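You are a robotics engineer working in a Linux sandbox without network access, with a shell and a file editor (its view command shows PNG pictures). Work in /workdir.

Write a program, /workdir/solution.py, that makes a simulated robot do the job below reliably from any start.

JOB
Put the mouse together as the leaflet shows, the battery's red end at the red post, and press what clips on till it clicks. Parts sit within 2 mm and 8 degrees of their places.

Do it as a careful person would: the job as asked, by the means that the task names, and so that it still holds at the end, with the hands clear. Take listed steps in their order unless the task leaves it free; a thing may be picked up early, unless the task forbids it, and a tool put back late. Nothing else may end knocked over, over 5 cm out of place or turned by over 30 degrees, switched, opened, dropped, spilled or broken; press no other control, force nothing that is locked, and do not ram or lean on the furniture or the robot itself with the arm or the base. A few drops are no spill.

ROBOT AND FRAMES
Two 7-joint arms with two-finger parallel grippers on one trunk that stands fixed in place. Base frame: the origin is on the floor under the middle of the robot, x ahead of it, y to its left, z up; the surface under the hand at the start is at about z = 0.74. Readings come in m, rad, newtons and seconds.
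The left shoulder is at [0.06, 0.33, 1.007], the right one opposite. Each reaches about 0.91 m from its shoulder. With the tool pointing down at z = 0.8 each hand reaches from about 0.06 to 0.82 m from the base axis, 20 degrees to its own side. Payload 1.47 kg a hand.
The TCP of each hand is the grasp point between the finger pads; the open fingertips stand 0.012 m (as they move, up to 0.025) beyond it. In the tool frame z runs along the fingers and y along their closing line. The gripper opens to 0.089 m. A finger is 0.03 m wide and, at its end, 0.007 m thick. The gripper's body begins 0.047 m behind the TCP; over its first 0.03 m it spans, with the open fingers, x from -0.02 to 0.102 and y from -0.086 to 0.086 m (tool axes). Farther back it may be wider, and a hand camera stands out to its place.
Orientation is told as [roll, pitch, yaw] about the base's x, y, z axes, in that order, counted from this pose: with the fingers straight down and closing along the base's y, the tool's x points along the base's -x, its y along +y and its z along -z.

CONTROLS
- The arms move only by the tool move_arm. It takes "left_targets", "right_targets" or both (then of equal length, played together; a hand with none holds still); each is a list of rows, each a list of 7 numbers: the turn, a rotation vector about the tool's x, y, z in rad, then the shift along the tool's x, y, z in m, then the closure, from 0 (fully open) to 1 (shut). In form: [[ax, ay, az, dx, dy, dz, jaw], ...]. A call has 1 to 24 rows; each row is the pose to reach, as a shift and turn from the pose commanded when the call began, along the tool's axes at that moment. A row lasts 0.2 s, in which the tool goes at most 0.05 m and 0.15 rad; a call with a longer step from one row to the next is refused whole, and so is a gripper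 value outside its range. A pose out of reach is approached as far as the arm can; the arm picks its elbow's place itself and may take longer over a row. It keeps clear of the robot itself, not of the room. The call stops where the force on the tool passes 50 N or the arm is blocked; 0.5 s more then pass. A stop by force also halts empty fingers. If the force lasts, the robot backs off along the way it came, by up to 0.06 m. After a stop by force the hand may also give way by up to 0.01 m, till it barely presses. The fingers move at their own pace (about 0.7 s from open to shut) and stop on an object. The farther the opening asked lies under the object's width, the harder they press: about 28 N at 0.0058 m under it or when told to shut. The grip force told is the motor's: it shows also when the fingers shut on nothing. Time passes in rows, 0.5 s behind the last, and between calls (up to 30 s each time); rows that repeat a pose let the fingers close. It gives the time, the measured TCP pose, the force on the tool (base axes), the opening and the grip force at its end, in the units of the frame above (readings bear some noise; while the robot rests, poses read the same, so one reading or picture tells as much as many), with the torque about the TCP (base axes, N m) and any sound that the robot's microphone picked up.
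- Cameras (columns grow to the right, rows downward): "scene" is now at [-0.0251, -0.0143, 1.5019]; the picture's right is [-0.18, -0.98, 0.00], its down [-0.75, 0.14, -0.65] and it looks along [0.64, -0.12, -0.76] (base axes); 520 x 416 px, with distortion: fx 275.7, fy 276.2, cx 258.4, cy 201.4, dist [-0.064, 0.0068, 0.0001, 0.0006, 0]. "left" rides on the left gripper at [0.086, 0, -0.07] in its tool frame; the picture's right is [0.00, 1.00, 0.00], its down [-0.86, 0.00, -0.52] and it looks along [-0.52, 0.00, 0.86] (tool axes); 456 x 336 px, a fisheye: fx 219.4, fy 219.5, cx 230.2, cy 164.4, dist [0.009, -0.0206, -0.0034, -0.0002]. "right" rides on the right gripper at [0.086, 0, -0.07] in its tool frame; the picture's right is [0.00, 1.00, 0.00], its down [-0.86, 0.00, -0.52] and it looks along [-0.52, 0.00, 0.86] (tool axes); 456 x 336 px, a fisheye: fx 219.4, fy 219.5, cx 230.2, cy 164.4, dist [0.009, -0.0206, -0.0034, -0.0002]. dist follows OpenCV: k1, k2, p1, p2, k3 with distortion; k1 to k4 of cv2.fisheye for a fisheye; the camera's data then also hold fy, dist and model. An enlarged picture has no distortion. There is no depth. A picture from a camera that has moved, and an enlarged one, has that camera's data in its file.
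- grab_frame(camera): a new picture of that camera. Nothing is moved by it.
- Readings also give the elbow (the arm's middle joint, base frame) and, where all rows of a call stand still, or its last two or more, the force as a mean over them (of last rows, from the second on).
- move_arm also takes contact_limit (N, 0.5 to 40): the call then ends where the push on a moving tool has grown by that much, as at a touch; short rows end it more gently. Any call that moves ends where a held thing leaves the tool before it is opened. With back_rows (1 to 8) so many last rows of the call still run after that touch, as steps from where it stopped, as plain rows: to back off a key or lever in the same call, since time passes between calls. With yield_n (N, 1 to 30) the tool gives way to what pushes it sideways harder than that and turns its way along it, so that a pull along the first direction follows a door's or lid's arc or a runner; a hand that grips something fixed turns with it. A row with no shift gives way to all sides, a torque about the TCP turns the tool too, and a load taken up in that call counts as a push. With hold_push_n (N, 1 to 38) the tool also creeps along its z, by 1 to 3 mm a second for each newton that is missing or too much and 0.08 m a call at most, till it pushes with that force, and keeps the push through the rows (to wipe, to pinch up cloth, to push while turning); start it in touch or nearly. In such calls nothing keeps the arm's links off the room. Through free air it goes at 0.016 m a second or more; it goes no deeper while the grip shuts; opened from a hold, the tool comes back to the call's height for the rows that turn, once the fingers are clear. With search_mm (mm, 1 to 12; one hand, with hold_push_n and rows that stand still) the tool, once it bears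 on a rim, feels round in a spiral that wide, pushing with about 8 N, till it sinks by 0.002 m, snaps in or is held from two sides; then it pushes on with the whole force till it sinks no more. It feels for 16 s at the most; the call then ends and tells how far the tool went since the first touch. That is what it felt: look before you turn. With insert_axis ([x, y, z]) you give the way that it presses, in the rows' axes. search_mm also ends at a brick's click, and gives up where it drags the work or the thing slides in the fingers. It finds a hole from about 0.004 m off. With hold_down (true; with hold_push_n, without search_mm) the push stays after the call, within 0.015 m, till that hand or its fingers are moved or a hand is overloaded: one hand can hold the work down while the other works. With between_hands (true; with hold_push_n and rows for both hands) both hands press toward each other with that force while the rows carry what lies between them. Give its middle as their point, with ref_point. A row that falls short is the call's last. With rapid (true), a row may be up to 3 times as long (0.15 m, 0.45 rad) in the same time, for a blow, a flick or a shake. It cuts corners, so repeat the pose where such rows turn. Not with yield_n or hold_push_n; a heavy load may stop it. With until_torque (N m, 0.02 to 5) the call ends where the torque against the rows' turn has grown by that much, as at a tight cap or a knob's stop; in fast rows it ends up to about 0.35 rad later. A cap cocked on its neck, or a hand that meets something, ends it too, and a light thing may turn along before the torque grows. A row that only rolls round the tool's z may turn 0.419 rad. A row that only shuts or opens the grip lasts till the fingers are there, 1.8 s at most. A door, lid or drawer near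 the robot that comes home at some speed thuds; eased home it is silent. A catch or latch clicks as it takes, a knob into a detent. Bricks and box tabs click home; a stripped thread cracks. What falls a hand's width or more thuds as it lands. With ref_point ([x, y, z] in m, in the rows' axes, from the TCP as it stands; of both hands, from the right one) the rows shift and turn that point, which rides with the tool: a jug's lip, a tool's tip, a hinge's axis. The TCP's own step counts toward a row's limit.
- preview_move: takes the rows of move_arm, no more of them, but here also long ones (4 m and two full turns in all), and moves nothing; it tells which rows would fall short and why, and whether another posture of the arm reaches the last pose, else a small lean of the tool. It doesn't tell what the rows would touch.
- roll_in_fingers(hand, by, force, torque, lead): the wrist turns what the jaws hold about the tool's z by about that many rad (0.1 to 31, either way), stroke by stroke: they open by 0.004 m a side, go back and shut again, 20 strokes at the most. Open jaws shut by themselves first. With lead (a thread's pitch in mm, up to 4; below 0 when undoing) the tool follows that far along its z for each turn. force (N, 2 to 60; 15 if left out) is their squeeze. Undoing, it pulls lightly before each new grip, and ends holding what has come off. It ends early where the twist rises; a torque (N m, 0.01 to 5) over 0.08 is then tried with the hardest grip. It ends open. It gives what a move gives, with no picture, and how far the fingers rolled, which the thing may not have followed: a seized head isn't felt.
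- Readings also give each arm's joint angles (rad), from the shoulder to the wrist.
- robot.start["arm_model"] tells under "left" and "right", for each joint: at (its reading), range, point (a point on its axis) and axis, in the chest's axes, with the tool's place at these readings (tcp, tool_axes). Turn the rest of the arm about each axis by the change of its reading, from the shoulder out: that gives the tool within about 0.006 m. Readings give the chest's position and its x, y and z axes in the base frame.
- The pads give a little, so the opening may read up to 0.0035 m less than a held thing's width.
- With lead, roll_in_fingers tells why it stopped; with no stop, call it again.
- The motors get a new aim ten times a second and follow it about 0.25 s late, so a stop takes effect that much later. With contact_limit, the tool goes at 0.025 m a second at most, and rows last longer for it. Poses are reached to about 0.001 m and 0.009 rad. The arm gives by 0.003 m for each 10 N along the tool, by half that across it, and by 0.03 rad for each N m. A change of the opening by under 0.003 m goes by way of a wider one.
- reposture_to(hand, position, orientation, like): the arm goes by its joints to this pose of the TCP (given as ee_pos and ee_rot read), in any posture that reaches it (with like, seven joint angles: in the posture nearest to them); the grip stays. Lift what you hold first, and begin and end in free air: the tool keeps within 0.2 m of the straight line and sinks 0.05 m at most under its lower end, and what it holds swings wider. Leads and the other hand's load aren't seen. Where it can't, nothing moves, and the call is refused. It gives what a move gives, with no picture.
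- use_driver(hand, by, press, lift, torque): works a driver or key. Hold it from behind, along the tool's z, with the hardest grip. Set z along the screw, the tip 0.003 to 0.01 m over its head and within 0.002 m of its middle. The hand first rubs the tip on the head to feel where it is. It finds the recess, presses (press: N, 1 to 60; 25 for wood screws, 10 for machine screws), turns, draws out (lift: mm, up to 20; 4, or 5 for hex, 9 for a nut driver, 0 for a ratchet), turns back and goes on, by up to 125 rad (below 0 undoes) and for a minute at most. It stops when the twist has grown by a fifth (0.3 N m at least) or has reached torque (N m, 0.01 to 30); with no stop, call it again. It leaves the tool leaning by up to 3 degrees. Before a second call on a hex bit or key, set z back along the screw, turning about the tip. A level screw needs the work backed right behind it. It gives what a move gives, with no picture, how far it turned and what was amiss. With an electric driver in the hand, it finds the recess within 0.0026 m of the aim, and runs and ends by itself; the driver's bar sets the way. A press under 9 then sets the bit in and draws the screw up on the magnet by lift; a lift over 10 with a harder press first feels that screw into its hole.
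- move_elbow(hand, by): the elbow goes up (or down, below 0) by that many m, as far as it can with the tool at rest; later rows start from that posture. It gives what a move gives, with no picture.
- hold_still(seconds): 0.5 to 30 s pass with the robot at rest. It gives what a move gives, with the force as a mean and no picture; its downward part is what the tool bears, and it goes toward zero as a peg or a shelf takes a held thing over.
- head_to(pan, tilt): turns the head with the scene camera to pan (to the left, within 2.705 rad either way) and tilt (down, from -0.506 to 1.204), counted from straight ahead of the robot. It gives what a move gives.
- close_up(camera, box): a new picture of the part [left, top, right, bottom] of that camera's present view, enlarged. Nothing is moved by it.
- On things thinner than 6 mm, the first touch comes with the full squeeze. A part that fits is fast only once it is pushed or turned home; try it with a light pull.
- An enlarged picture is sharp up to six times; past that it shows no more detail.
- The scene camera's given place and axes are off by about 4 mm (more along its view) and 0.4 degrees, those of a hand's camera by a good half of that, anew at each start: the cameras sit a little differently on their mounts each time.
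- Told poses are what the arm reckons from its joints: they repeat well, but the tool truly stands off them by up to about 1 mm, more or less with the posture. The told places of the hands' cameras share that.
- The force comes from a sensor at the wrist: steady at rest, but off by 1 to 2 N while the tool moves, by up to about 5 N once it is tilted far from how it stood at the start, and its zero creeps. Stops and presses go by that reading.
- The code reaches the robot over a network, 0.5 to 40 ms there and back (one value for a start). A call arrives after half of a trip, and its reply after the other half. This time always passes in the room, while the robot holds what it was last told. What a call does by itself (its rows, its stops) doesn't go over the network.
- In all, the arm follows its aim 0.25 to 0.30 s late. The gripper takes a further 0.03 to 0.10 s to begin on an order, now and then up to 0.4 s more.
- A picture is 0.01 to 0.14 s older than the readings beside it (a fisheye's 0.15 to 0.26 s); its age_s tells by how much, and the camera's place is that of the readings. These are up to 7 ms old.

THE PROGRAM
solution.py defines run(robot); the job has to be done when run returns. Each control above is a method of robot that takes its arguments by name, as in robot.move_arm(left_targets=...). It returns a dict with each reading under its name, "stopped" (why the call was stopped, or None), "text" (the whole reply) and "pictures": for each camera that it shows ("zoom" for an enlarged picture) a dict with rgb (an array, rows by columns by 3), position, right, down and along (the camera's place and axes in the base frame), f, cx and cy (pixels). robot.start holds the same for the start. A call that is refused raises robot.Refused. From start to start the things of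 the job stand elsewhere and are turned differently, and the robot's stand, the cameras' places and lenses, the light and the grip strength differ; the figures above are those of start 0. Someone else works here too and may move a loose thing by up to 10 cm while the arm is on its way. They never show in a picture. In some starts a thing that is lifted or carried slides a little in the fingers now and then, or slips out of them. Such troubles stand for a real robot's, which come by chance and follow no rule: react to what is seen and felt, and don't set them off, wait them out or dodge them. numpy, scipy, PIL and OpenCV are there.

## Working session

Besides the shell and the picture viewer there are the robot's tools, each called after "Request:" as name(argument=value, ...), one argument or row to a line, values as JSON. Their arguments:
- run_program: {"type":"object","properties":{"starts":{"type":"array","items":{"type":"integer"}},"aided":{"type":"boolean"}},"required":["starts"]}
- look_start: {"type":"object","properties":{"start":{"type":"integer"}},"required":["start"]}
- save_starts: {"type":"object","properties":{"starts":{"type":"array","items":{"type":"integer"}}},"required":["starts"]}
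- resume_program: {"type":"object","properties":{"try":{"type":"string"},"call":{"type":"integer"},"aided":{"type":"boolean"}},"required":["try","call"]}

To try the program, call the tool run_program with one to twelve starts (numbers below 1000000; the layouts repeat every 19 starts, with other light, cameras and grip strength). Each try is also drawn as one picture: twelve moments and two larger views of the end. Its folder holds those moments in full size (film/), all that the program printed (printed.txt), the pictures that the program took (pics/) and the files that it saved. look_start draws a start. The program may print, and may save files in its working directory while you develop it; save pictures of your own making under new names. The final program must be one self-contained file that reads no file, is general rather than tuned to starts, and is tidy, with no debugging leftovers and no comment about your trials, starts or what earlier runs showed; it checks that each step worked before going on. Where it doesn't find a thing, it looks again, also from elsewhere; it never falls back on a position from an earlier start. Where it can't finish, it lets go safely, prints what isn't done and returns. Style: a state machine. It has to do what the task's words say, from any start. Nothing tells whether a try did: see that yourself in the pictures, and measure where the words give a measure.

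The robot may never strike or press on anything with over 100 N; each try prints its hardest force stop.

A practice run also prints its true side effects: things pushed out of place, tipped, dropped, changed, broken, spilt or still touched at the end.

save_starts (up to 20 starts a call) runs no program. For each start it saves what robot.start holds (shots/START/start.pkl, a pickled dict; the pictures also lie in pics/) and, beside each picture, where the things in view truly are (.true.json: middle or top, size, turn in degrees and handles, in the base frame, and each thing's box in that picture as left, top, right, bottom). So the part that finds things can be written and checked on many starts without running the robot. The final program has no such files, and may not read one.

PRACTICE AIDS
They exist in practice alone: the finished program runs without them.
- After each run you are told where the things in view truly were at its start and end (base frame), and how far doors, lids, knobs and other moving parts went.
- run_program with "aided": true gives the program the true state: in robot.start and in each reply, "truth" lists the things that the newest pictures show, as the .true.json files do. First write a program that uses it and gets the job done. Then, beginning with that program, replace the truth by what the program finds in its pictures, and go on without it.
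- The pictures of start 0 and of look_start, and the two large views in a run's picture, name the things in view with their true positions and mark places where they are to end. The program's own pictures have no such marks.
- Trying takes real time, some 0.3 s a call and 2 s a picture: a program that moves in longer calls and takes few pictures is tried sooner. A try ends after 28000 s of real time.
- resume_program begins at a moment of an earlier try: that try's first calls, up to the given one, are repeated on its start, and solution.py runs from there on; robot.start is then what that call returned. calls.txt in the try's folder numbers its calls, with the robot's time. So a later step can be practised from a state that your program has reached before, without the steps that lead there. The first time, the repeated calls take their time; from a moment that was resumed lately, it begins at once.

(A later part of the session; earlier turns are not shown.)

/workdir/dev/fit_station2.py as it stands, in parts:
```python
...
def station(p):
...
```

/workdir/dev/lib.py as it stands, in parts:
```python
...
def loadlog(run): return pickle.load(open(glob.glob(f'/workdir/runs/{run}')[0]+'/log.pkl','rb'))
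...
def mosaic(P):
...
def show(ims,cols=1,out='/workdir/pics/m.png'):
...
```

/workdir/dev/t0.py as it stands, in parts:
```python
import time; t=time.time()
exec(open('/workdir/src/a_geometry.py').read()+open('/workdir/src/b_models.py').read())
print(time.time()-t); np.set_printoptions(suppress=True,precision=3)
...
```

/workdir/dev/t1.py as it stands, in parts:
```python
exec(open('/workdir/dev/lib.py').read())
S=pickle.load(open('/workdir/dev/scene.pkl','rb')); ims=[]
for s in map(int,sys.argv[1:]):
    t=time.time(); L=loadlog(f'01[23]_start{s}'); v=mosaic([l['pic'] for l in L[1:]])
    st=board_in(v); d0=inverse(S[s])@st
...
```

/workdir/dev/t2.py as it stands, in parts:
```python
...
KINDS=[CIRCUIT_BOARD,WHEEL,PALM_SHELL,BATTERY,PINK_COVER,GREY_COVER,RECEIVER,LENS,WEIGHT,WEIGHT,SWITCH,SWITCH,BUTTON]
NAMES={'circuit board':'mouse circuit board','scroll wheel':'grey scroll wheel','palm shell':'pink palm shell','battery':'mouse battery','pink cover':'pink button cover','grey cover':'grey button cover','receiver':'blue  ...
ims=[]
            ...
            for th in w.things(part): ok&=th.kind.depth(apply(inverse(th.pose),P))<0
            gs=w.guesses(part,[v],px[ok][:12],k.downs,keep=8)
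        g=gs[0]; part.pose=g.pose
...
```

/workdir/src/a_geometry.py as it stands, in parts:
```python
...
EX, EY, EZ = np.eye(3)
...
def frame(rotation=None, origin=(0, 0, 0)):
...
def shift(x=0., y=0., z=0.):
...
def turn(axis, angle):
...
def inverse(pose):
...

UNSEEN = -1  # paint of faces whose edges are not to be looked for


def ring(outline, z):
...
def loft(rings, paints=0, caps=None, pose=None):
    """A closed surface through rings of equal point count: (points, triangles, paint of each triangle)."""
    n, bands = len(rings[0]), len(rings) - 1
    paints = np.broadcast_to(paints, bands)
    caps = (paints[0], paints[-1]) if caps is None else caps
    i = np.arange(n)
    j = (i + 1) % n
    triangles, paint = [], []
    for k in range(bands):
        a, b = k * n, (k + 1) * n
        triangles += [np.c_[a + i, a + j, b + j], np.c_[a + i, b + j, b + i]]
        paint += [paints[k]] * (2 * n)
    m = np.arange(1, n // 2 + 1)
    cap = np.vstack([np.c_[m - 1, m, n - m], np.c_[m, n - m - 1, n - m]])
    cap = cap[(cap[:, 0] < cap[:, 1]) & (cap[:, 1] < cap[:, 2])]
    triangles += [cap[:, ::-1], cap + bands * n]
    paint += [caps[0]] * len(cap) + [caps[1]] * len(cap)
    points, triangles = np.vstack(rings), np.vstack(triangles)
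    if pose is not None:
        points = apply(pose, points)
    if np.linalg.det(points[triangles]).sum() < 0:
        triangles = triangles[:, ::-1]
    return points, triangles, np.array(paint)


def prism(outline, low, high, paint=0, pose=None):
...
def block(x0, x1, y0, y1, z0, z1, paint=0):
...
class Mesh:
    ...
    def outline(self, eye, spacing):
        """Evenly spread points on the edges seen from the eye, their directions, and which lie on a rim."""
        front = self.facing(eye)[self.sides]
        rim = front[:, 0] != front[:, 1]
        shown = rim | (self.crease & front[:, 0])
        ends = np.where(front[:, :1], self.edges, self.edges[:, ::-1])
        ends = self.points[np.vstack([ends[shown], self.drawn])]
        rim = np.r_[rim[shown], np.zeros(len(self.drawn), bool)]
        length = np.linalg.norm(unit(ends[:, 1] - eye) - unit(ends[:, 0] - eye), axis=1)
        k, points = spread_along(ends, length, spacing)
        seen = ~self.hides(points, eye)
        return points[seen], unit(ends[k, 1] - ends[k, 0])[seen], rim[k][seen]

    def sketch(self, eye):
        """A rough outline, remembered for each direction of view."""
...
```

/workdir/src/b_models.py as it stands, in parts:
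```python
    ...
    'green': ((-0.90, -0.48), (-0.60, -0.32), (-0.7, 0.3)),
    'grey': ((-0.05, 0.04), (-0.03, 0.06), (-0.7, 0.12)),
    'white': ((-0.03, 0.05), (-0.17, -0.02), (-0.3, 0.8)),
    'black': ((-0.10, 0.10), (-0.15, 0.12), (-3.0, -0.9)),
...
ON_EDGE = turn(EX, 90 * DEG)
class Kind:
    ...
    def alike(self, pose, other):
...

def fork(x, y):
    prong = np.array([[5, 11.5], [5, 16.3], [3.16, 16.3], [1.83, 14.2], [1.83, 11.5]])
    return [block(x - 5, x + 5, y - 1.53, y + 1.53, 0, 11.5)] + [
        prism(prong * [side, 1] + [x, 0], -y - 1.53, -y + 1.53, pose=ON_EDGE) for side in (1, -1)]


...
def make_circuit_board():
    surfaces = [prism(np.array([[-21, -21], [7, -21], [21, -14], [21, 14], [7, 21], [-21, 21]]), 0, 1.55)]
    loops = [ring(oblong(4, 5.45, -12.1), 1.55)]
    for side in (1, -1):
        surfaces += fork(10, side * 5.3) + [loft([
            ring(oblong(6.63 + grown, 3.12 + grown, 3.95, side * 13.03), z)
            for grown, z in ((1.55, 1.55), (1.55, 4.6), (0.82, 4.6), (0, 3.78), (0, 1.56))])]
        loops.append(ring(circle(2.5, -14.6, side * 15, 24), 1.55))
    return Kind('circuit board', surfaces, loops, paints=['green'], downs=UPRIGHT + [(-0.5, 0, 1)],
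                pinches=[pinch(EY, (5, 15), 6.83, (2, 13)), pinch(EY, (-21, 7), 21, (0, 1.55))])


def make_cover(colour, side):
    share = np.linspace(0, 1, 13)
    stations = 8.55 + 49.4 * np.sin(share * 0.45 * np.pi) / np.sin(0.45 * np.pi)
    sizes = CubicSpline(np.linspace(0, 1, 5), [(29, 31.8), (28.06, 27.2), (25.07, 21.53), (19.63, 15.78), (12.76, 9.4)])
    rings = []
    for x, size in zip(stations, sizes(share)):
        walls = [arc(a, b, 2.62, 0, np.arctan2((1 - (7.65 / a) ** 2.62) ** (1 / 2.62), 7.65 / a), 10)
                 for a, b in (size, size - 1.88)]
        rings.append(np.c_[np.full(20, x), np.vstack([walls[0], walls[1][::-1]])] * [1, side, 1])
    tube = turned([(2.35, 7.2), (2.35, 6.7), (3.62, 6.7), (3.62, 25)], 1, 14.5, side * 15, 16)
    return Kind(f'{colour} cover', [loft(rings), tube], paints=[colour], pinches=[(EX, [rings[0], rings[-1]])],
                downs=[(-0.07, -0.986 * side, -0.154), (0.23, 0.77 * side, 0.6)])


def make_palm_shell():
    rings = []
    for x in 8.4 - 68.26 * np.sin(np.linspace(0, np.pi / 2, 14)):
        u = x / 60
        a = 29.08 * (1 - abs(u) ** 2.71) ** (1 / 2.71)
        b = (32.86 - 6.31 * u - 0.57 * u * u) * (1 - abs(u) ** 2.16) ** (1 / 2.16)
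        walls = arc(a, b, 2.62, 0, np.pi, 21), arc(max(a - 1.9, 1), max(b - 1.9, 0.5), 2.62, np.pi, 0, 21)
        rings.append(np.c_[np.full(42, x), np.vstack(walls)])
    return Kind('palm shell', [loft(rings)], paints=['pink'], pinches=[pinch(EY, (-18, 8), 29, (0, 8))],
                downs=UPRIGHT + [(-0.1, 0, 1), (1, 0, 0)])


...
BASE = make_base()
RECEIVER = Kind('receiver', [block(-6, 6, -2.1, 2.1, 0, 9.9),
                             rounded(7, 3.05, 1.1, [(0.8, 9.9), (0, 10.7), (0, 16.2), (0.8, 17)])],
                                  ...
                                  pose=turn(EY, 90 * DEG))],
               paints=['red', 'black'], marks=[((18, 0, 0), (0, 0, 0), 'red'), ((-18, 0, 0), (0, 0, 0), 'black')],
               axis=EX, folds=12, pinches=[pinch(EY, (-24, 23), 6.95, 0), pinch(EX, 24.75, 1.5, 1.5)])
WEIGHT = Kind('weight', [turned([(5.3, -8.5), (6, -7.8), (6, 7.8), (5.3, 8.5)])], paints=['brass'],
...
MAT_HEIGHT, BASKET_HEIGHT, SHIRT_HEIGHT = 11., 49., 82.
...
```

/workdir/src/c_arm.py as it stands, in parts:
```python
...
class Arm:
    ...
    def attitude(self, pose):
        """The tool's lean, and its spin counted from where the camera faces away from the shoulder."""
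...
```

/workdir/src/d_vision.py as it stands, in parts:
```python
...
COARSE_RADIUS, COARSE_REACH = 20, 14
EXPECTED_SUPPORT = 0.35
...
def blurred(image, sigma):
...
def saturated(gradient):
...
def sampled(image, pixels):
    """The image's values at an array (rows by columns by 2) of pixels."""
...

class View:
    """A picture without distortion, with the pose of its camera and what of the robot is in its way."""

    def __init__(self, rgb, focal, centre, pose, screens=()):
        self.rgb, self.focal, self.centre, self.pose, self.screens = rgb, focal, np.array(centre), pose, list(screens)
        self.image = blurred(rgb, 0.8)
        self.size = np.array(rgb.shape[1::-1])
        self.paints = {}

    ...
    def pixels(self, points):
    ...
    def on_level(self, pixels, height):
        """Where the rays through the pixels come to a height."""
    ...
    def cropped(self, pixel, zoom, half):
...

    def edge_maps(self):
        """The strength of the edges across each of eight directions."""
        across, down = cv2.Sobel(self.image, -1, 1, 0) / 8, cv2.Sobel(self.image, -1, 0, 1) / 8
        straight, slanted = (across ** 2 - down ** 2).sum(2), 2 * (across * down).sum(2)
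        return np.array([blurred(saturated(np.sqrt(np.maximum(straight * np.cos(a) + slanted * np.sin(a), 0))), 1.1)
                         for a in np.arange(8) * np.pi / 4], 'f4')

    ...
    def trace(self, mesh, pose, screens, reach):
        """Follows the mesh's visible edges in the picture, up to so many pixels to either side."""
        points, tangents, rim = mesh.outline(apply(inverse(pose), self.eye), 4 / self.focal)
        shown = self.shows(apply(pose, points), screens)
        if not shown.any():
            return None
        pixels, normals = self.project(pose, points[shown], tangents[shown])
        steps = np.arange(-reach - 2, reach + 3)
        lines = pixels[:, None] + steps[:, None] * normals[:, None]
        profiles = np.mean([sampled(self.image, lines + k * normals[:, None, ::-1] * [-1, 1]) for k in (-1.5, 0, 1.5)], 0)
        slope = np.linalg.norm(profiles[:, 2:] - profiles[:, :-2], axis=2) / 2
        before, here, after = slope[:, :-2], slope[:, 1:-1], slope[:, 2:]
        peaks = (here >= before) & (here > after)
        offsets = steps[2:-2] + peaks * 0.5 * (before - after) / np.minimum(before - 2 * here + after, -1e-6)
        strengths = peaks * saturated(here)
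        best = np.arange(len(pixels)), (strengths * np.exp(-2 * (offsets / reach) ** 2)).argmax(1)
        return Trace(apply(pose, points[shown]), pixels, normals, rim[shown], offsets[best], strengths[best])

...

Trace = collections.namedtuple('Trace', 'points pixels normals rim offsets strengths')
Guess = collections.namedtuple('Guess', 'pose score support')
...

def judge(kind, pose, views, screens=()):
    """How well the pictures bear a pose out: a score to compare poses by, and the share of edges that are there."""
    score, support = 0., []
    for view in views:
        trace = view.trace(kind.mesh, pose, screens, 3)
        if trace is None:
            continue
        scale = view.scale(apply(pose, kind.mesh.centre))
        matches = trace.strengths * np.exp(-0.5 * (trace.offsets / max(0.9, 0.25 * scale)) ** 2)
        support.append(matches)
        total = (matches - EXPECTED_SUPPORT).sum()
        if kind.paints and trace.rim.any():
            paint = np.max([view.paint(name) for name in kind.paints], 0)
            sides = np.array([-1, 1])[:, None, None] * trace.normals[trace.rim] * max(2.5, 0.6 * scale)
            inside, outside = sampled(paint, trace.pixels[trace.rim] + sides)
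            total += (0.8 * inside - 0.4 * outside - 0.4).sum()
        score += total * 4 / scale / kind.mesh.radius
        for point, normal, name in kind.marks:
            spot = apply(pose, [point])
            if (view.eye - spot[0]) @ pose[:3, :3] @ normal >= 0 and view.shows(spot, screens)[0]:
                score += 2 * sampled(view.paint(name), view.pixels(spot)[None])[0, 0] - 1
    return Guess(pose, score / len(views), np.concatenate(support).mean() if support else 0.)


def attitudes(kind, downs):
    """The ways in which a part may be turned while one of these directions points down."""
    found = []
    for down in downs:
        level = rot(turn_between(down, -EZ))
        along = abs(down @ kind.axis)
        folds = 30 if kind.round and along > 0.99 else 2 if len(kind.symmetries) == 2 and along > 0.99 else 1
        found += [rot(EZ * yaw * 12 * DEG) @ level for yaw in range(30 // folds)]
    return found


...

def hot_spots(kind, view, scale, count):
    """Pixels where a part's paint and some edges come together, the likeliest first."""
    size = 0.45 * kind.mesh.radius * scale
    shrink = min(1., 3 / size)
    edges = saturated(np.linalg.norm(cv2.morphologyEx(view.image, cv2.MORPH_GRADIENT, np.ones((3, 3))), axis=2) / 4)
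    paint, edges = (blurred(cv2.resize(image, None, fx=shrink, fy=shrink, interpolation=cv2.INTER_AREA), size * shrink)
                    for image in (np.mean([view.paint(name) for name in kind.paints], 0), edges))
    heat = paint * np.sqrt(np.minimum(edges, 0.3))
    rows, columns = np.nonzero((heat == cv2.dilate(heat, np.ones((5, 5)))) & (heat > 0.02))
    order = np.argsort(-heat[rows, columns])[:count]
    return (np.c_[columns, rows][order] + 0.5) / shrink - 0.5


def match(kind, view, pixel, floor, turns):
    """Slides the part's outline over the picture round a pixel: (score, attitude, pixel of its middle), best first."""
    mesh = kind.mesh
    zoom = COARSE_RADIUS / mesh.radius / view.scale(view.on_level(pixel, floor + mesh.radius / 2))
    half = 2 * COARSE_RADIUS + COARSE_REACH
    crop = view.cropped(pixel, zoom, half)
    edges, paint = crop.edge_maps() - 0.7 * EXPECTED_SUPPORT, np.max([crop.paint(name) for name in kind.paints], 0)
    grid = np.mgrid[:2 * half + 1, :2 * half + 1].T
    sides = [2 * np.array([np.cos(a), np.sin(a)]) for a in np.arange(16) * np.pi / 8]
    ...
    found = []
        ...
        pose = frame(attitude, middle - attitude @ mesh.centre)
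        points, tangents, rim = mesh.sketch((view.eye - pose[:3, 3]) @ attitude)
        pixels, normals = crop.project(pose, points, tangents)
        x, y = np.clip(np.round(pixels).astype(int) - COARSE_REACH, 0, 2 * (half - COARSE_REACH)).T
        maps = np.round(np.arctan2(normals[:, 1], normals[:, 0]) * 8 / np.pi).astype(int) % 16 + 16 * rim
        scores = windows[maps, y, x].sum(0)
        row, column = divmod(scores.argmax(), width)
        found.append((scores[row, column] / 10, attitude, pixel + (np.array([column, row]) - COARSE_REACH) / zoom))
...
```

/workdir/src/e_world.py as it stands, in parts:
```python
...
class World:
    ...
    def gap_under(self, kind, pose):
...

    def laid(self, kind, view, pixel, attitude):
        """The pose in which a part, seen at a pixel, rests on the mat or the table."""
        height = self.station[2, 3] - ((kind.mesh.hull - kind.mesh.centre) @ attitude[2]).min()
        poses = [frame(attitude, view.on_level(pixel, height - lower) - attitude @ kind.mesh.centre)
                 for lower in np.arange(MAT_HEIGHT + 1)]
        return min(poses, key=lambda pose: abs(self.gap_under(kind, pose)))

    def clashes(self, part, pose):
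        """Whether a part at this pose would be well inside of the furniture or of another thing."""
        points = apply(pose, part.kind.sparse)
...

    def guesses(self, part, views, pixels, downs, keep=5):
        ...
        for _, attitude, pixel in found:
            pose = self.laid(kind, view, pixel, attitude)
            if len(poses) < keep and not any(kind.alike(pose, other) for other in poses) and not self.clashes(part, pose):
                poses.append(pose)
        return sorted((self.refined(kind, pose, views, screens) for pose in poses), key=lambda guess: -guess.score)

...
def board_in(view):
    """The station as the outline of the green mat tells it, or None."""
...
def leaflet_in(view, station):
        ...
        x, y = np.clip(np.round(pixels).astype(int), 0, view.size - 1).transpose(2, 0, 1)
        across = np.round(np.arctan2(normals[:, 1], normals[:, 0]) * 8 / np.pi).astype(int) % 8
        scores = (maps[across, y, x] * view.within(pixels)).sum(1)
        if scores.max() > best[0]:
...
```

View /workdir/pics/m.png

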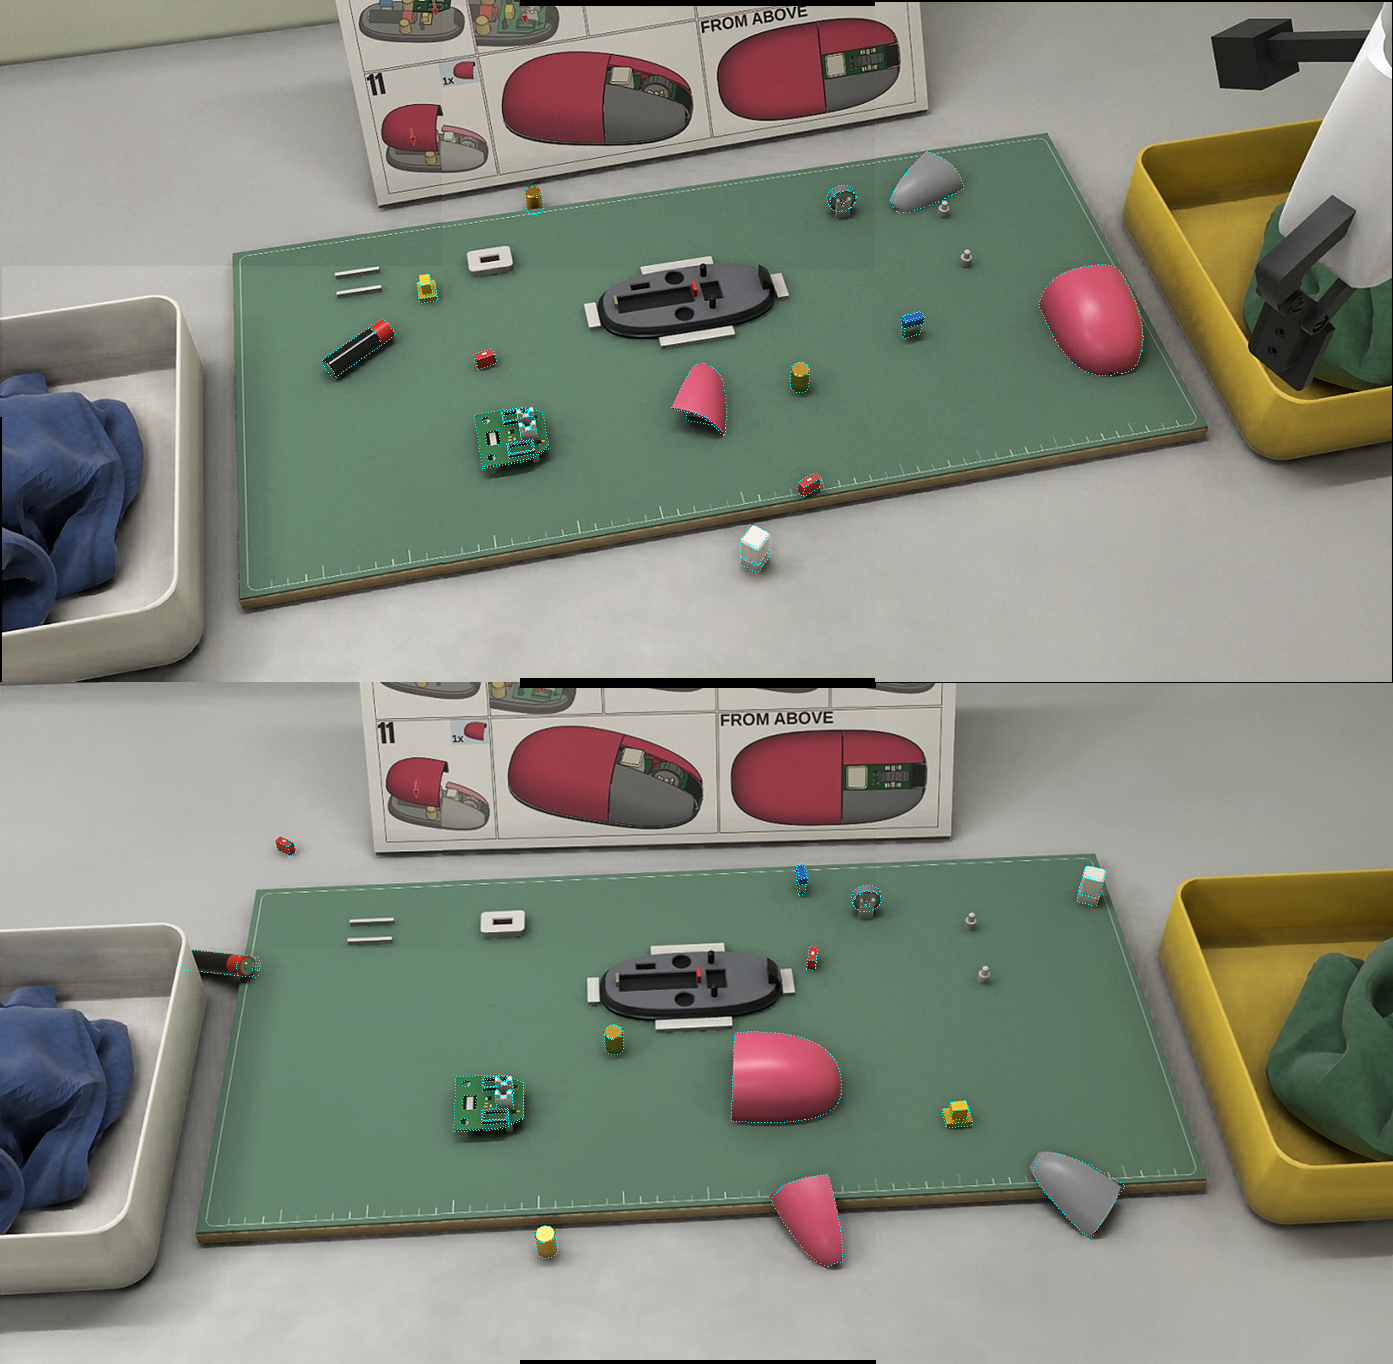

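```bash
cd /workdir && cat > dev/t3.py <<'EOF'
exec(open('/workdir/dev/lib.py').read())
ims=[]
for name,paint,ss in (('white speed button','white',(0,2,4,7,8,10,11,12,13,14,15,18,1,5,3,17)),('grey button cover','grey',(11,13,14,15,16,18,3,0))):
  for s in ss:
    L=loadlog(f'01[23]_start{s}'); v=mosaic([l['pic'] for l in L[1:]]); T={x['name']:x for l in L for x in l['truth']}
    st=board_in(v); true=shift(*(L[0]['base']*1000),751.3)@turn(EZ,-np.pi/2); v.pose=true@inverse(st)@v.pose
    if name not in T: print(s,name,'not in truth'); continue
    px=v.pixels(np.array(T[name]['centre'])*1000); c=v.cropped(px,2.5 if paint=='white' else 1.2,80)
    r,g,b=np.log(c.image[80,80]+8); print(s,paint,np.array([r-g,b-g,max(r,g,b)-np.log(133)]),T[name]['centre'],T[name]['tilt'])
    ims.append(np.vstack([np.clip(c.rgb,0,255).astype('u1'),np.repeat((c.paint(paint)*255).astype('u1')[...,None],3,2)]))
show(ims,8)
EOF
python3 dev/t3.py
```

```text
0 white [-0.01 -0.13 -0.04] [0.677, -0.262, 0.763] 0
2 white [-0.02 -0.11  0.19] [0.718, 0.054, 0.763] 0
4 white [-0.01 -0.11  0.13] [0.588, -0.024, 0.763] 0
7 white [-0.01 -0.17 -0.09] [0.681, 0.145, 0.763] 0
8 white [ 0.01 -0.11  0.02] [0.574, 0.016, 0.763] 0
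10 white [-0.02 -0.15 -0.16] [0.53, 0.132, 0.763] 0
11 white [-0.05 -0.14 -0.11] [0.61, -0.058, 0.763] 0
12 white [ 0.02 -0.02  0.62] [0.482, 0.073, 0.752] 0
13 white [-0.01 -0.12  0.11] [0.703, -0.189, 0.763] 0
14 white [-0.03 -0.14 -0.01] [0.678, -0.158, 0.763] 0
15 white [-0.03 -0.12  0.08] [0.697, -0.151, 0.763] 0
18 white [ 0.04 -0.04  0.69] [0.803, 0.036, 0.747] 90
1 white [-0.04 -0.14 -0.09] [0.772, -0.176, 0.763] 0
5 white [ 0.02 -0.05  0.55] [0.463, -0.147, 0.752] 0
3 white [-0.02 -0.02  0.64] [0.471, 0.133, 0.747] 90
17 white [ 0.   -0.11  0.12] [0.769, -0.285, 0.763] 0
11 grey [ 0.01 -0.07 -1.27] [0.796, -0.075, 0.744] 134
13 grey [0.   0.02 0.16] [0.773, -0.043, 0.757] 58
14 grey [0.01 0.01 0.09] [0.774, -0.252, 0.76] 35
15 grey [0.   0.02 0.18] [0.711, -0.258, 0.764] 40
16 grey [0.01 0.02 0.2 ] [0.807, -0.002, 0.75] 81
18 grey [ 0.01 -0.01 -0.  ] [0.546, -0.254, 0.761] 81
3 grey [-0.01  0.02  0.19] [0.773, 0.078, 0.76] 81
0 grey [-0.01  0.01  0.08] [0.583, -0.065, 0.761] 81
```

View /workdir/pics/m.png

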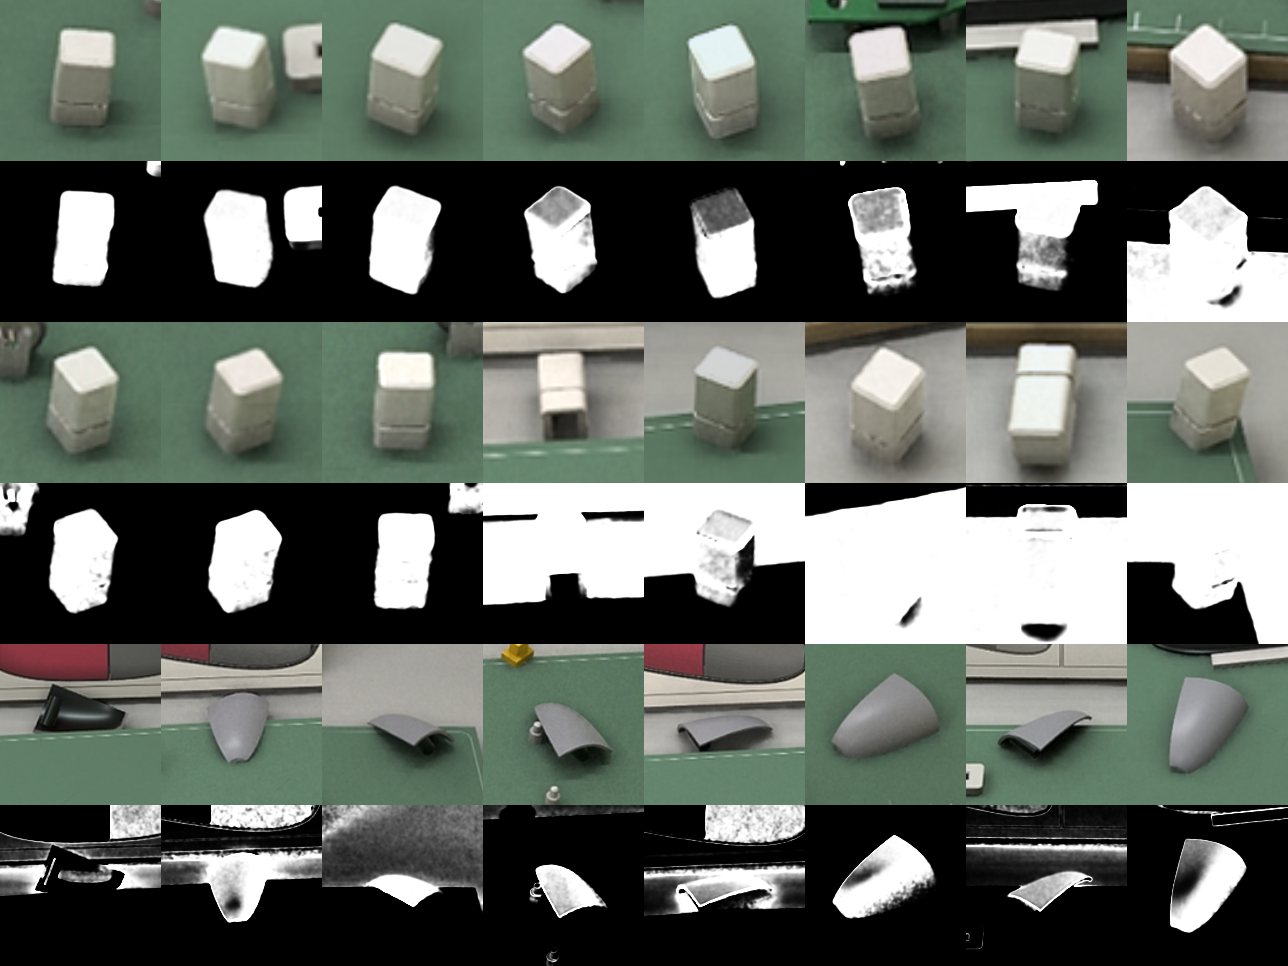

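```bash
cd /workdir && python3 - <<'EOF'
p='/workdir/src/a_geometry.py'; s=open(p).read()
s=s.replace("""    paints = np.broadcast_to(paints, bands)
    caps = (paints[0], paints[-1]) if caps is None else caps
""","""    paints = np.broadcast_to(paints if np.ndim(paints) == 2 else np.reshape(paints, (-1, 1)), (bands, n))
    caps = (paints[0, 0], paints[-1, 0]) if caps is None else caps
""")
s=s.replace("paint += [paints[k]] * (2 * n)","paint += 2 * list(paints[k])")
s=s.replace('''"""Evenly spread points on the edges seen from the eye, their directions, and which lie on a rim."""''',
 '''"""Evenly spread points on the edges seen from the eye, their directions, and for a rim the paint within it."""''')
s=s.replace("""        rim = np.r_[rim[shown], np.zeros(len(self.drawn), bool)]
""","""        paint = np.where(rim, self.paint[np.where(front[:, 0], *self.sides.T)], NO_RIM)
        paint = np.r_[paint[shown], np.full(len(self.drawn), NO_RIM)]
""")
s=s.replace("[seen], rim[k][seen]","[seen], paint[k][seen]")
s=s.replace("UNSEEN = -1  # paint of faces whose edges are not to be looked for\n","UNSEEN = -1  # paint of faces whose edges are not to be looked for\nNO_RIM = -1\n")
open(p,'w').write(s)

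p='/workdir/src/b_models.py'; s=open(p).read()
s=s.replace("'grey': ((-0.05, 0.04), (-0.03, 0.06), (-0.7, 0.12)),","'grey': ((-0.05, 0.04), (-0.01, 0.07), (-0.7, 0.3)),")
s=s.replace("'white': ((-0.03, 0.05), (-0.17, -0.02), (-0.3, 0.8)),","'white': ((-0.06, 0.05), (-0.18, 0.01), (-0.35, 0.8)),")
s=s.replace("[loft(rings), tube], paints=[colour],","[loft(rings, [[0] * 10 + [1] * 9 + [0]]), tube], paints=[colour, 'black'],\n               ")
s=s.replace("[loft(rings)], paints=['pink'], pinches","[loft(rings, [[0] * 21 + [1] * 20 + [0]])], paints=['pink', 'black'],\n                pinches")
s=s.replace("""paints=['red', 'black'], marks=[((18, 0, 0), (0, 0, 0), 'red'), ((-18, 0, 0), (0, 0, 0), 'black')],
               axis""","""paints=['black', 'red'], axis""")
s=s.replace("""    surfaces = [prism(np.array([[-21, -21]""","""    surfaces = [prism(np.array([[-21, -21]""")
s=s.replace("def fork(x, y):","def fork(x, y, paint=0):").replace("y + 1.53, 0, 11.5)]","y + 1.53, 0, 11.5, paint)]").replace("-y + 1.53, pose=ON_EDGE)","-y + 1.53, paint, ON_EDGE)")
s=s.replace("fork(10, side * 5.3) + [loft([","fork(10, side * 5.3, 1) + [loft([").replace("(0, 3.78), (0, 1.56))])]","(0, 3.78), (0, 1.56))], 1)]")
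s=s.replace("[block(-6, 6, -2.1, 2.1, 0, 9.9),","[block(-6, 6, -2.1, 2.1, 0, 9.9, 1),")
open(p,'w').write(s)

p='/workdir/src/d_vision.py'; s=open(p).read()
s=s.replace("points, tangents, rim = mesh.outline(","points, tangents, paints = mesh.outline(").replace("normals, rim[shown],","normals, paints[shown],").replace("'points pixels normals rim offsets","'points pixels normals paints offsets")
old=s[s.index("        if kind.paints and trace.rim.any():"):s.index("        score += total * 4")]
s=s.replace(old,"""        sides = np.array([-1, 1])[:, None, None] * trace.normals * max(2.5, 0.6 * scale)
        for k, name in enumerate(kind.paints):
            total += paint_score(*sampled(view.paint(name), trace.pixels + sides))[trace.paints == k].sum()
""")
s=s.replace("def judge(","""def paint_score(inside, outside):
    return 0.8 * inside - 0.4 * outside - 0.4


def judge(""")
old=s[s.index("def hot_spots"):s.index("    rows, columns = np.nonzero((heat")]
s=s.replace(old,'''def hot_spots(kind, view, scale, count):
    """Pixels where a part's paint comes together with edges of more than one direction, the likeliest first."""
    size = 0.45 * kind.mesh.radius * scale
    shrink = min(1., 3 / size)
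    straight, slanted = view.gradients()
    square = np.hypot(straight, slanted) + 1e-6
    edges = saturated(np.sqrt(square))
    paint = np.max([view.paint(name) for name in kind.paints], 0)
    paint, edges, straight, slanted = (
        blurred(cv2.resize(image, None, fx=shrink, fy=shrink, interpolation=cv2.INTER_AREA), size * shrink)
        for image in (paint, edges, edges * straight / square, edges * slanted / square))
    heat = paint * np.maximum(edges - np.hypot(straight, slanted), 0) ** 0.7
''')
s=s.replace("(heat > 0.02))","(heat > 0.005))")
old=s[s.index("    def edge_maps"):s.index("        return np.array([blurred(saturated")]
s=s.replace(old,'''    def gradients(self):
        """The squared gradient as a vector of twice its angle, in which the colours add up."""
        across, down = cv2.Sobel(self.image, -1, 1, 0) / 8, cv2.Sobel(self.image, -1, 0, 1) / 8
        return (across ** 2 - down ** 2).sum(2), 2 * (across * down).sum(2)

    def edge_maps(self):
        """The strength of the edges across each of eight directions."""
        straight, slanted = self.gradients()
''')
old=s[s.index("    edges, paint = crop.edge_maps()"):s.index("    found = []\n    for attitude in turns")]
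s=s.replace(old,'''    edges = np.tile(crop.edge_maps() - 0.7 * EXPECTED_SUPPORT, (2, 1, 1))
    grid = np.mgrid[:2 * half + 1, :2 * half + 1].T
    sides = [2 * np.array([np.cos(a), np.sin(a)]) for a in np.arange(16) * np.pi / 8]
    rims = [edges + [paint_score(sampled(paint, grid - side), sampled(paint, grid + side)) for side in sides]
            for paint in map(crop.paint, kind.paints)]
    width = 2 * COARSE_REACH + 1
    windows = np.lib.stride_tricks.sliding_window_view(np.array([edges, *rims]), (width, width), (2, 3))
''')
s=s.replace("points, tangents, rim = mesh.sketch(","points, tangents, paints = mesh.sketch(")
s=s.replace("""        maps = np.round(np.arctan2(normals[:, 1], normals[:, 0]) * 8 / np.pi).astype(int) % 16 + 16 * rim
        scores = windows[maps, y, x].sum(0)
""","""        scores = windows[(paints + 1) % (len(rims) + 1), sixteenths(normals), y, x].sum(0)
""")
s=s.replace("class View:",'''def sixteenths(directions):
    return np.round(np.arctan2(directions[:, 1], directions[:, 0]) * 8 / np.pi).astype(int) % 16


class View:''')
open(p,'w').write(s)

p='/workdir/src/e_world.py'; s=open(p).read()
s=s.replace("""        across = np.round(np.arctan2(normals[:, 1], normals[:, 0]) * 8 / np.pi).astype(int) % 8
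        scores = (maps[across, y, x]""","""        scores = (maps[sixteenths(normals) % 8, y, x]""")
old=s[s.index("    def laid("):s.index("    def clashes")]
s=s.replace(old,'''    def laid(self, kind, view, pixel, attitude):
        """The poses in which a part, seen at a pixel, rests on the mat or the table."""
        height = self.station[2, 3] - ((kind.mesh.hull - kind.mesh.centre) @ attitude[2]).min()
        poses = [frame(attitude, view.on_level(pixel, height - lower) - attitude @ kind.mesh.centre)
                 for lower in np.arange(MAT_HEIGHT + 1)]
        gaps = np.abs([self.gap_under(kind, pose) for pose in poses])
        return [pose for pose, gap in zip(poses, gaps) if gap < gaps.min() + 0.1]

''')
s=s.replace("""            pose = self.laid(kind, view, pixel, attitude)
            if len(poses) < keep and not any(kind.alike(pose, other) for other in poses) and not self.clashes(part, pose):
                poses.append(pose)
""","""            if len(poses) < keep:
                poses += [pose for pose in self.laid(kind, view, pixel, attitude)
                          if not any(kind.alike(pose, other) for other in poses) and not self.clashes(part, pose)]
""")
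open(p,'w').write(s)
EOF
cat >> src/d_vision.py <<'EOF'
EOF
sed -i 's/gs=w.guesses(part,\[v\],px\[ok\]\[:12\],k.downs,keep=8)/gs=w.guesses(part,[v],px[ok][:12],k.downs,keep=8)\n            if gs[0].score<1.8: gs=sorted(gs+w.guesses(part,[v],px[ok][:5],all_round(40),keep=10),key=lambda g:-g.score)/' dev/t2.py
python3 dev/t2.py 11 15 0 1 2 3 4 5 6 7 8 9 10 12 13 14 16 17 18 | sed 's/circ[^|]*| scro[^|]*| //'
```

```text
11 7s palm 1 3.1/-9.0 0.74 | batt 3 1.9/-0.0 0.66 | pink 2 4.3/0.4 0.79 | grey 2 1.6/0.9 0.54 | rece 1 4.3/2.3 0.62 | lens 1 5.5/-9.0 0.71 | weig 1 5.2/4.9 0.70 | weig 1 4.9/0.5 0.66 | micr 1 4.9/2.2 0.77 | micr 1 3.1/1.7 0.75 | !!spee 7 3.4/-9.0 0.46
15 6s palm 1 3.3/-9.0 0.65 | batt 1 1.9/-0.9 0.63 | pink 1 3.9/-9.0 0.80 | grey 1 1.8/0.7 0.60 | rece 1 4.2/2.4 0.61 | lens 2 5.9/3.9 0.72 | weig 1 5.7/4.1 0.73 | weig 1 4.1/2.9 0.59 | micr 0 4.9/4.5 0.76 | micr 1 4.5/-9.0 0.71 | spee 1 5.5/-9.0 0.63
0 5s palm 1 3.6/-9.0 0.68 | batt 1 3.0/-1.0 0.67 | pink 2 3.8/-9.0 0.77 | grey 0 2.0/0.0 0.54 | rece 1 4.7/3.1 0.64 | lens 1 4.2/-9.0 0.63 | weig 1 5.3/4.8 0.70 | weig 1 4.8/2.3 0.66 | micr 1 5.0/4.6 0.86 | micr 0 4.6/0.3 0.78 | spee 1 5.3/-9.0 0.60
1 5s palm 1 2.9/-9.0 0.64 | batt 6 2.0/0.1 0.75 | pink 1 3.0/-1.5 0.62 | grey 4 2.7/-1.8 0.73 | rece 2 3.7/3.0 0.60 | lens 1 3.5/0.2 0.64 | weig 2 5.8/4.6 0.74 | weig 2 4.6/2.5 0.62 | micr 1 3.0/1.9 0.74 | !!micr 105 1.9/-9.0 0.59 | spee 2 2.3/0.1 0.53
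2 5s palm 1 3.6/-9.0 0.74 | batt 1 2.5/-1.0 0.71 | pink 2 3.6/-9.0 0.69 | grey 1 2.7/-0.0 0.57 | rece 0 4.7/3.0 0.63 | lens 1 4.7/-1.0 0.67 | weig 1 5.3/4.5 0.67 | weig 1 4.5/-9.0 0.63 | micr 1 4.5/4.2 0.73 | micr 1 4.2/0.7 0.72 | spee 1 5.0/-9.0 0.59
3 5s palm 2 2.1/-9.0 0.73 | batt 0 2.0/-1.2 0.59 | pink 2 3.2/-3.8 0.66 | grey 1 1.9/-0.5 0.58 | rece 1 5.3/3.1 0.67 | lens 2 5.3/-9.0 0.76 | weig 1 5.0/2.8 0.67 | weig 1 2.8/2.8 0.67 | micr 1 4.2/3.2 0.78 | micr 1 3.2/-9.0 0.78 | spee 5 3.5/-9.0 0.59
4 4s palm 3 3.7/-9.0 0.70 | batt 1 2.0/0.8 0.62 | pink 1 3.4/-2.9 0.62 | grey 1 3.1/-0.4 0.60 | rece 0 4.5/-9.0 0.66 | lens 1 4.9/-9.0 0.69 | weig 1 5.6/5.1 0.70 | weig 0 5.1/2.1 0.67 | micr 1 4.8/4.1 0.79 | micr 0 4.1/-9.0 0.73 | spee 1 4.7/-9.0 0.56
5 5s palm 1 2.0/-9.0 0.72 | batt 0 2.1/0.7 0.67 | pink 2 3.2/-2.0 0.65 | grey 1 1.4/0.1 0.55 | rece 1 4.3/3.0 0.59 | lens 1 5.9/-9.0 0.78 | weig 1 5.2/3.8 0.66 | weig 1 3.8/3.6 0.66 | micr 1 4.1/3.9 0.72 | micr 1 4.2/1.1 0.70 | !!spee 332 2.3/1.5 0.41
6 4s palm 1 3.0/-9.0 0.75 | batt 1 2.3/-0.2 0.64 | pink 1 2.8/-2.6 0.64 | grey 1 2.6/0.0 0.56 | rece 1 4.1/2.0 0.61 | lens 0 5.2/-0.1 0.65 | weig 0 5.2/4.7 0.68 | weig 1 4.7/2.1 0.63 | micr 1 4.2/3.9 0.72 | micr 1 3.9/1.5 0.75 | spee 2 3.9/-9.0 0.63
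7 7s palm 1 3.1/-9.0 0.73 | !!batt 11 1.7/-0.8 0.67 | !!pink 438 -0.4/-2.7 0.45 | grey 1 2.9/0.0 0.63 | rece 1 4.5/2.9 0.63 | lens 0 5.4/-0.0 0.69 | weig 1 5.0/3.8 0.65 | weig 1 3.8/2.8 0.71 | micr 1 4.1/3.4 0.69 | micr 1 3.4/1.3 0.75 | spee 1 4.4/-9.0 0.55
8 6s palm 2 3.4/-9.0 0.69 | batt 1 2.5/-9.0 0.65 | !!pink 21 1.7/1.4 0.57 | grey 1 2.6/-0.8 0.55 | rece 1 4.8/2.9 0.64 | lens 2 4.5/-9.0 0.70 | weig 1 5.7/5.7 0.71 | weig 1 5.7/2.9 0.70 | micr 1 4.5/4.5 0.77 | micr 1 4.5/-9.0 0.74 | spee 0 4.9/-9.0 0.57
9 6s palm 1 3.3/-9.0 0.72 | batt 3 1.4/-0.3 0.54 | pink 3 3.3/-9.0 0.64 | grey 7 2.8/-0.0 0.67 | rece 1 3.5/2.5 0.57 | lens 1 4.9/-9.0 0.63 | weig 1 5.6/5.5 0.71 | weig 1 5.5/2.7 0.73 | micr 0 4.6/4.5 0.80 | micr 2 4.5/-9.0 0.74 | spee 2 4.7/-9.0 0.59
10 5s palm 2 2.8/-9.0 0.79 | !!batt 10 3.4/-9.0 0.76 | pink 1 4.0/-9.0 0.78 | grey 1 1.7/0.0 0.59 | rece 1 4.3/2.3 0.62 | lens 1 5.7/-9.0 0.80 | weig 1 5.1/4.0 0.64 | weig 1 4.0/2.8 0.72 | micr 1 3.9/0.2 0.71 | micr 1 3.0/0.2 0.67 | spee 0 4.7/-9.0 0.60
12 5s palm 1 2.4/-9.0 0.71 | batt 2 2.0/-0.5 0.66 | pink 1 3.8/-3.6 0.67 | grey 2 2.8/-0.8 0.67 | rece 1 5.1/3.7 0.64 | lens 1 4.4/-9.0 0.67 | weig 2 5.5/4.8 0.71 | weig 1 4.8/2.8 0.67 | micr 0 5.3/3.8 0.80 | micr 2 3.8/0.7 0.77 | spee 1 3.5/-9.0 0.55
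13 5s palm 1 3.1/-9.0 0.73 | batt 2 2.5/0.9 0.71 | pink 2 3.6/-0.9 0.75 | !!grey 26 0.5/0.0 0.38 | rece 1 4.9/3.6 0.65 | lens 1 4.9/-0.5 0.65 | weig 1 5.5/5.4 0.72 | weig 2 5.4/2.5 0.70 | micr 1 4.2/4.1 0.76 | micr 2 4.1/0.8 0.75 | spee 1 5.5/-9.0 0.62
14 6s palm 1 2.2/-9.0 0.55 | batt 3 1.8/1.2 0.64 | pink 4 3.4/-9.0 0.66 | !!grey 436 1.2/1.1 0.48 | rece 1 4.9/4.1 0.64 | lens 2 4.7/-0.1 0.65 | weig 2 5.4/3.9 0.73 | weig 1 3.9/-0.2 0.65 | micr 1 4.2/3.9 0.74 | micr 1 3.9/2.2 0.72 | spee 1 5.1/-9.0 0.60
16 6s palm 1 3.2/-9.0 0.70 | batt 3 1.8/0.1 0.58 | pink 1 3.6/-1.6 0.68 | grey 5 2.0/-1.2 0.52 | rece 1 4.3/2.5 0.59 | lens 1 4.9/0.2 0.64 | weig 1 5.5/5.2 0.70 | weig 1 5.2/2.4 0.67 | micr 1 4.7/4.1 0.73 | micr 2 4.1/0.7 0.76 | spee 2 3.2/-9.0 0.56
17 5s palm 0 4.2/-9.0 0.80 | batt 2 1.7/-0.1 0.62 | pink 1 3.7/-9.0 0.80 | grey 1 3.1/-0.6 0.62 | rece 0 4.7/3.2 0.62 | lens 1 6.4/-9.0 0.78 | weig 0 5.3/5.2 0.67 | weig 1 5.2/-0.4 0.68 | micr 1 4.5/4.4 0.70 | micr 0 4.4/1.4 0.71 | spee 2 3.4/-9.0 0.57
18 6s palm 3 3.5/-9.0 0.70 | batt 1 1.7/0.1 0.59 | pink 0 3.8/-9.0 0.72 | grey 1 1.1/-2.2 0.56 | rece 0 4.4/3.3 0.59 | lens 1 5.4/-9.0 0.69 | weig 1 5.5/4.9 0.70 | weig 0 4.9/0.7 0.63 | micr 1 4.4/4.4 0.74 | micr 1 4.4/-9.0 0.77 | spee 6 2.8/1.9 0.61
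```

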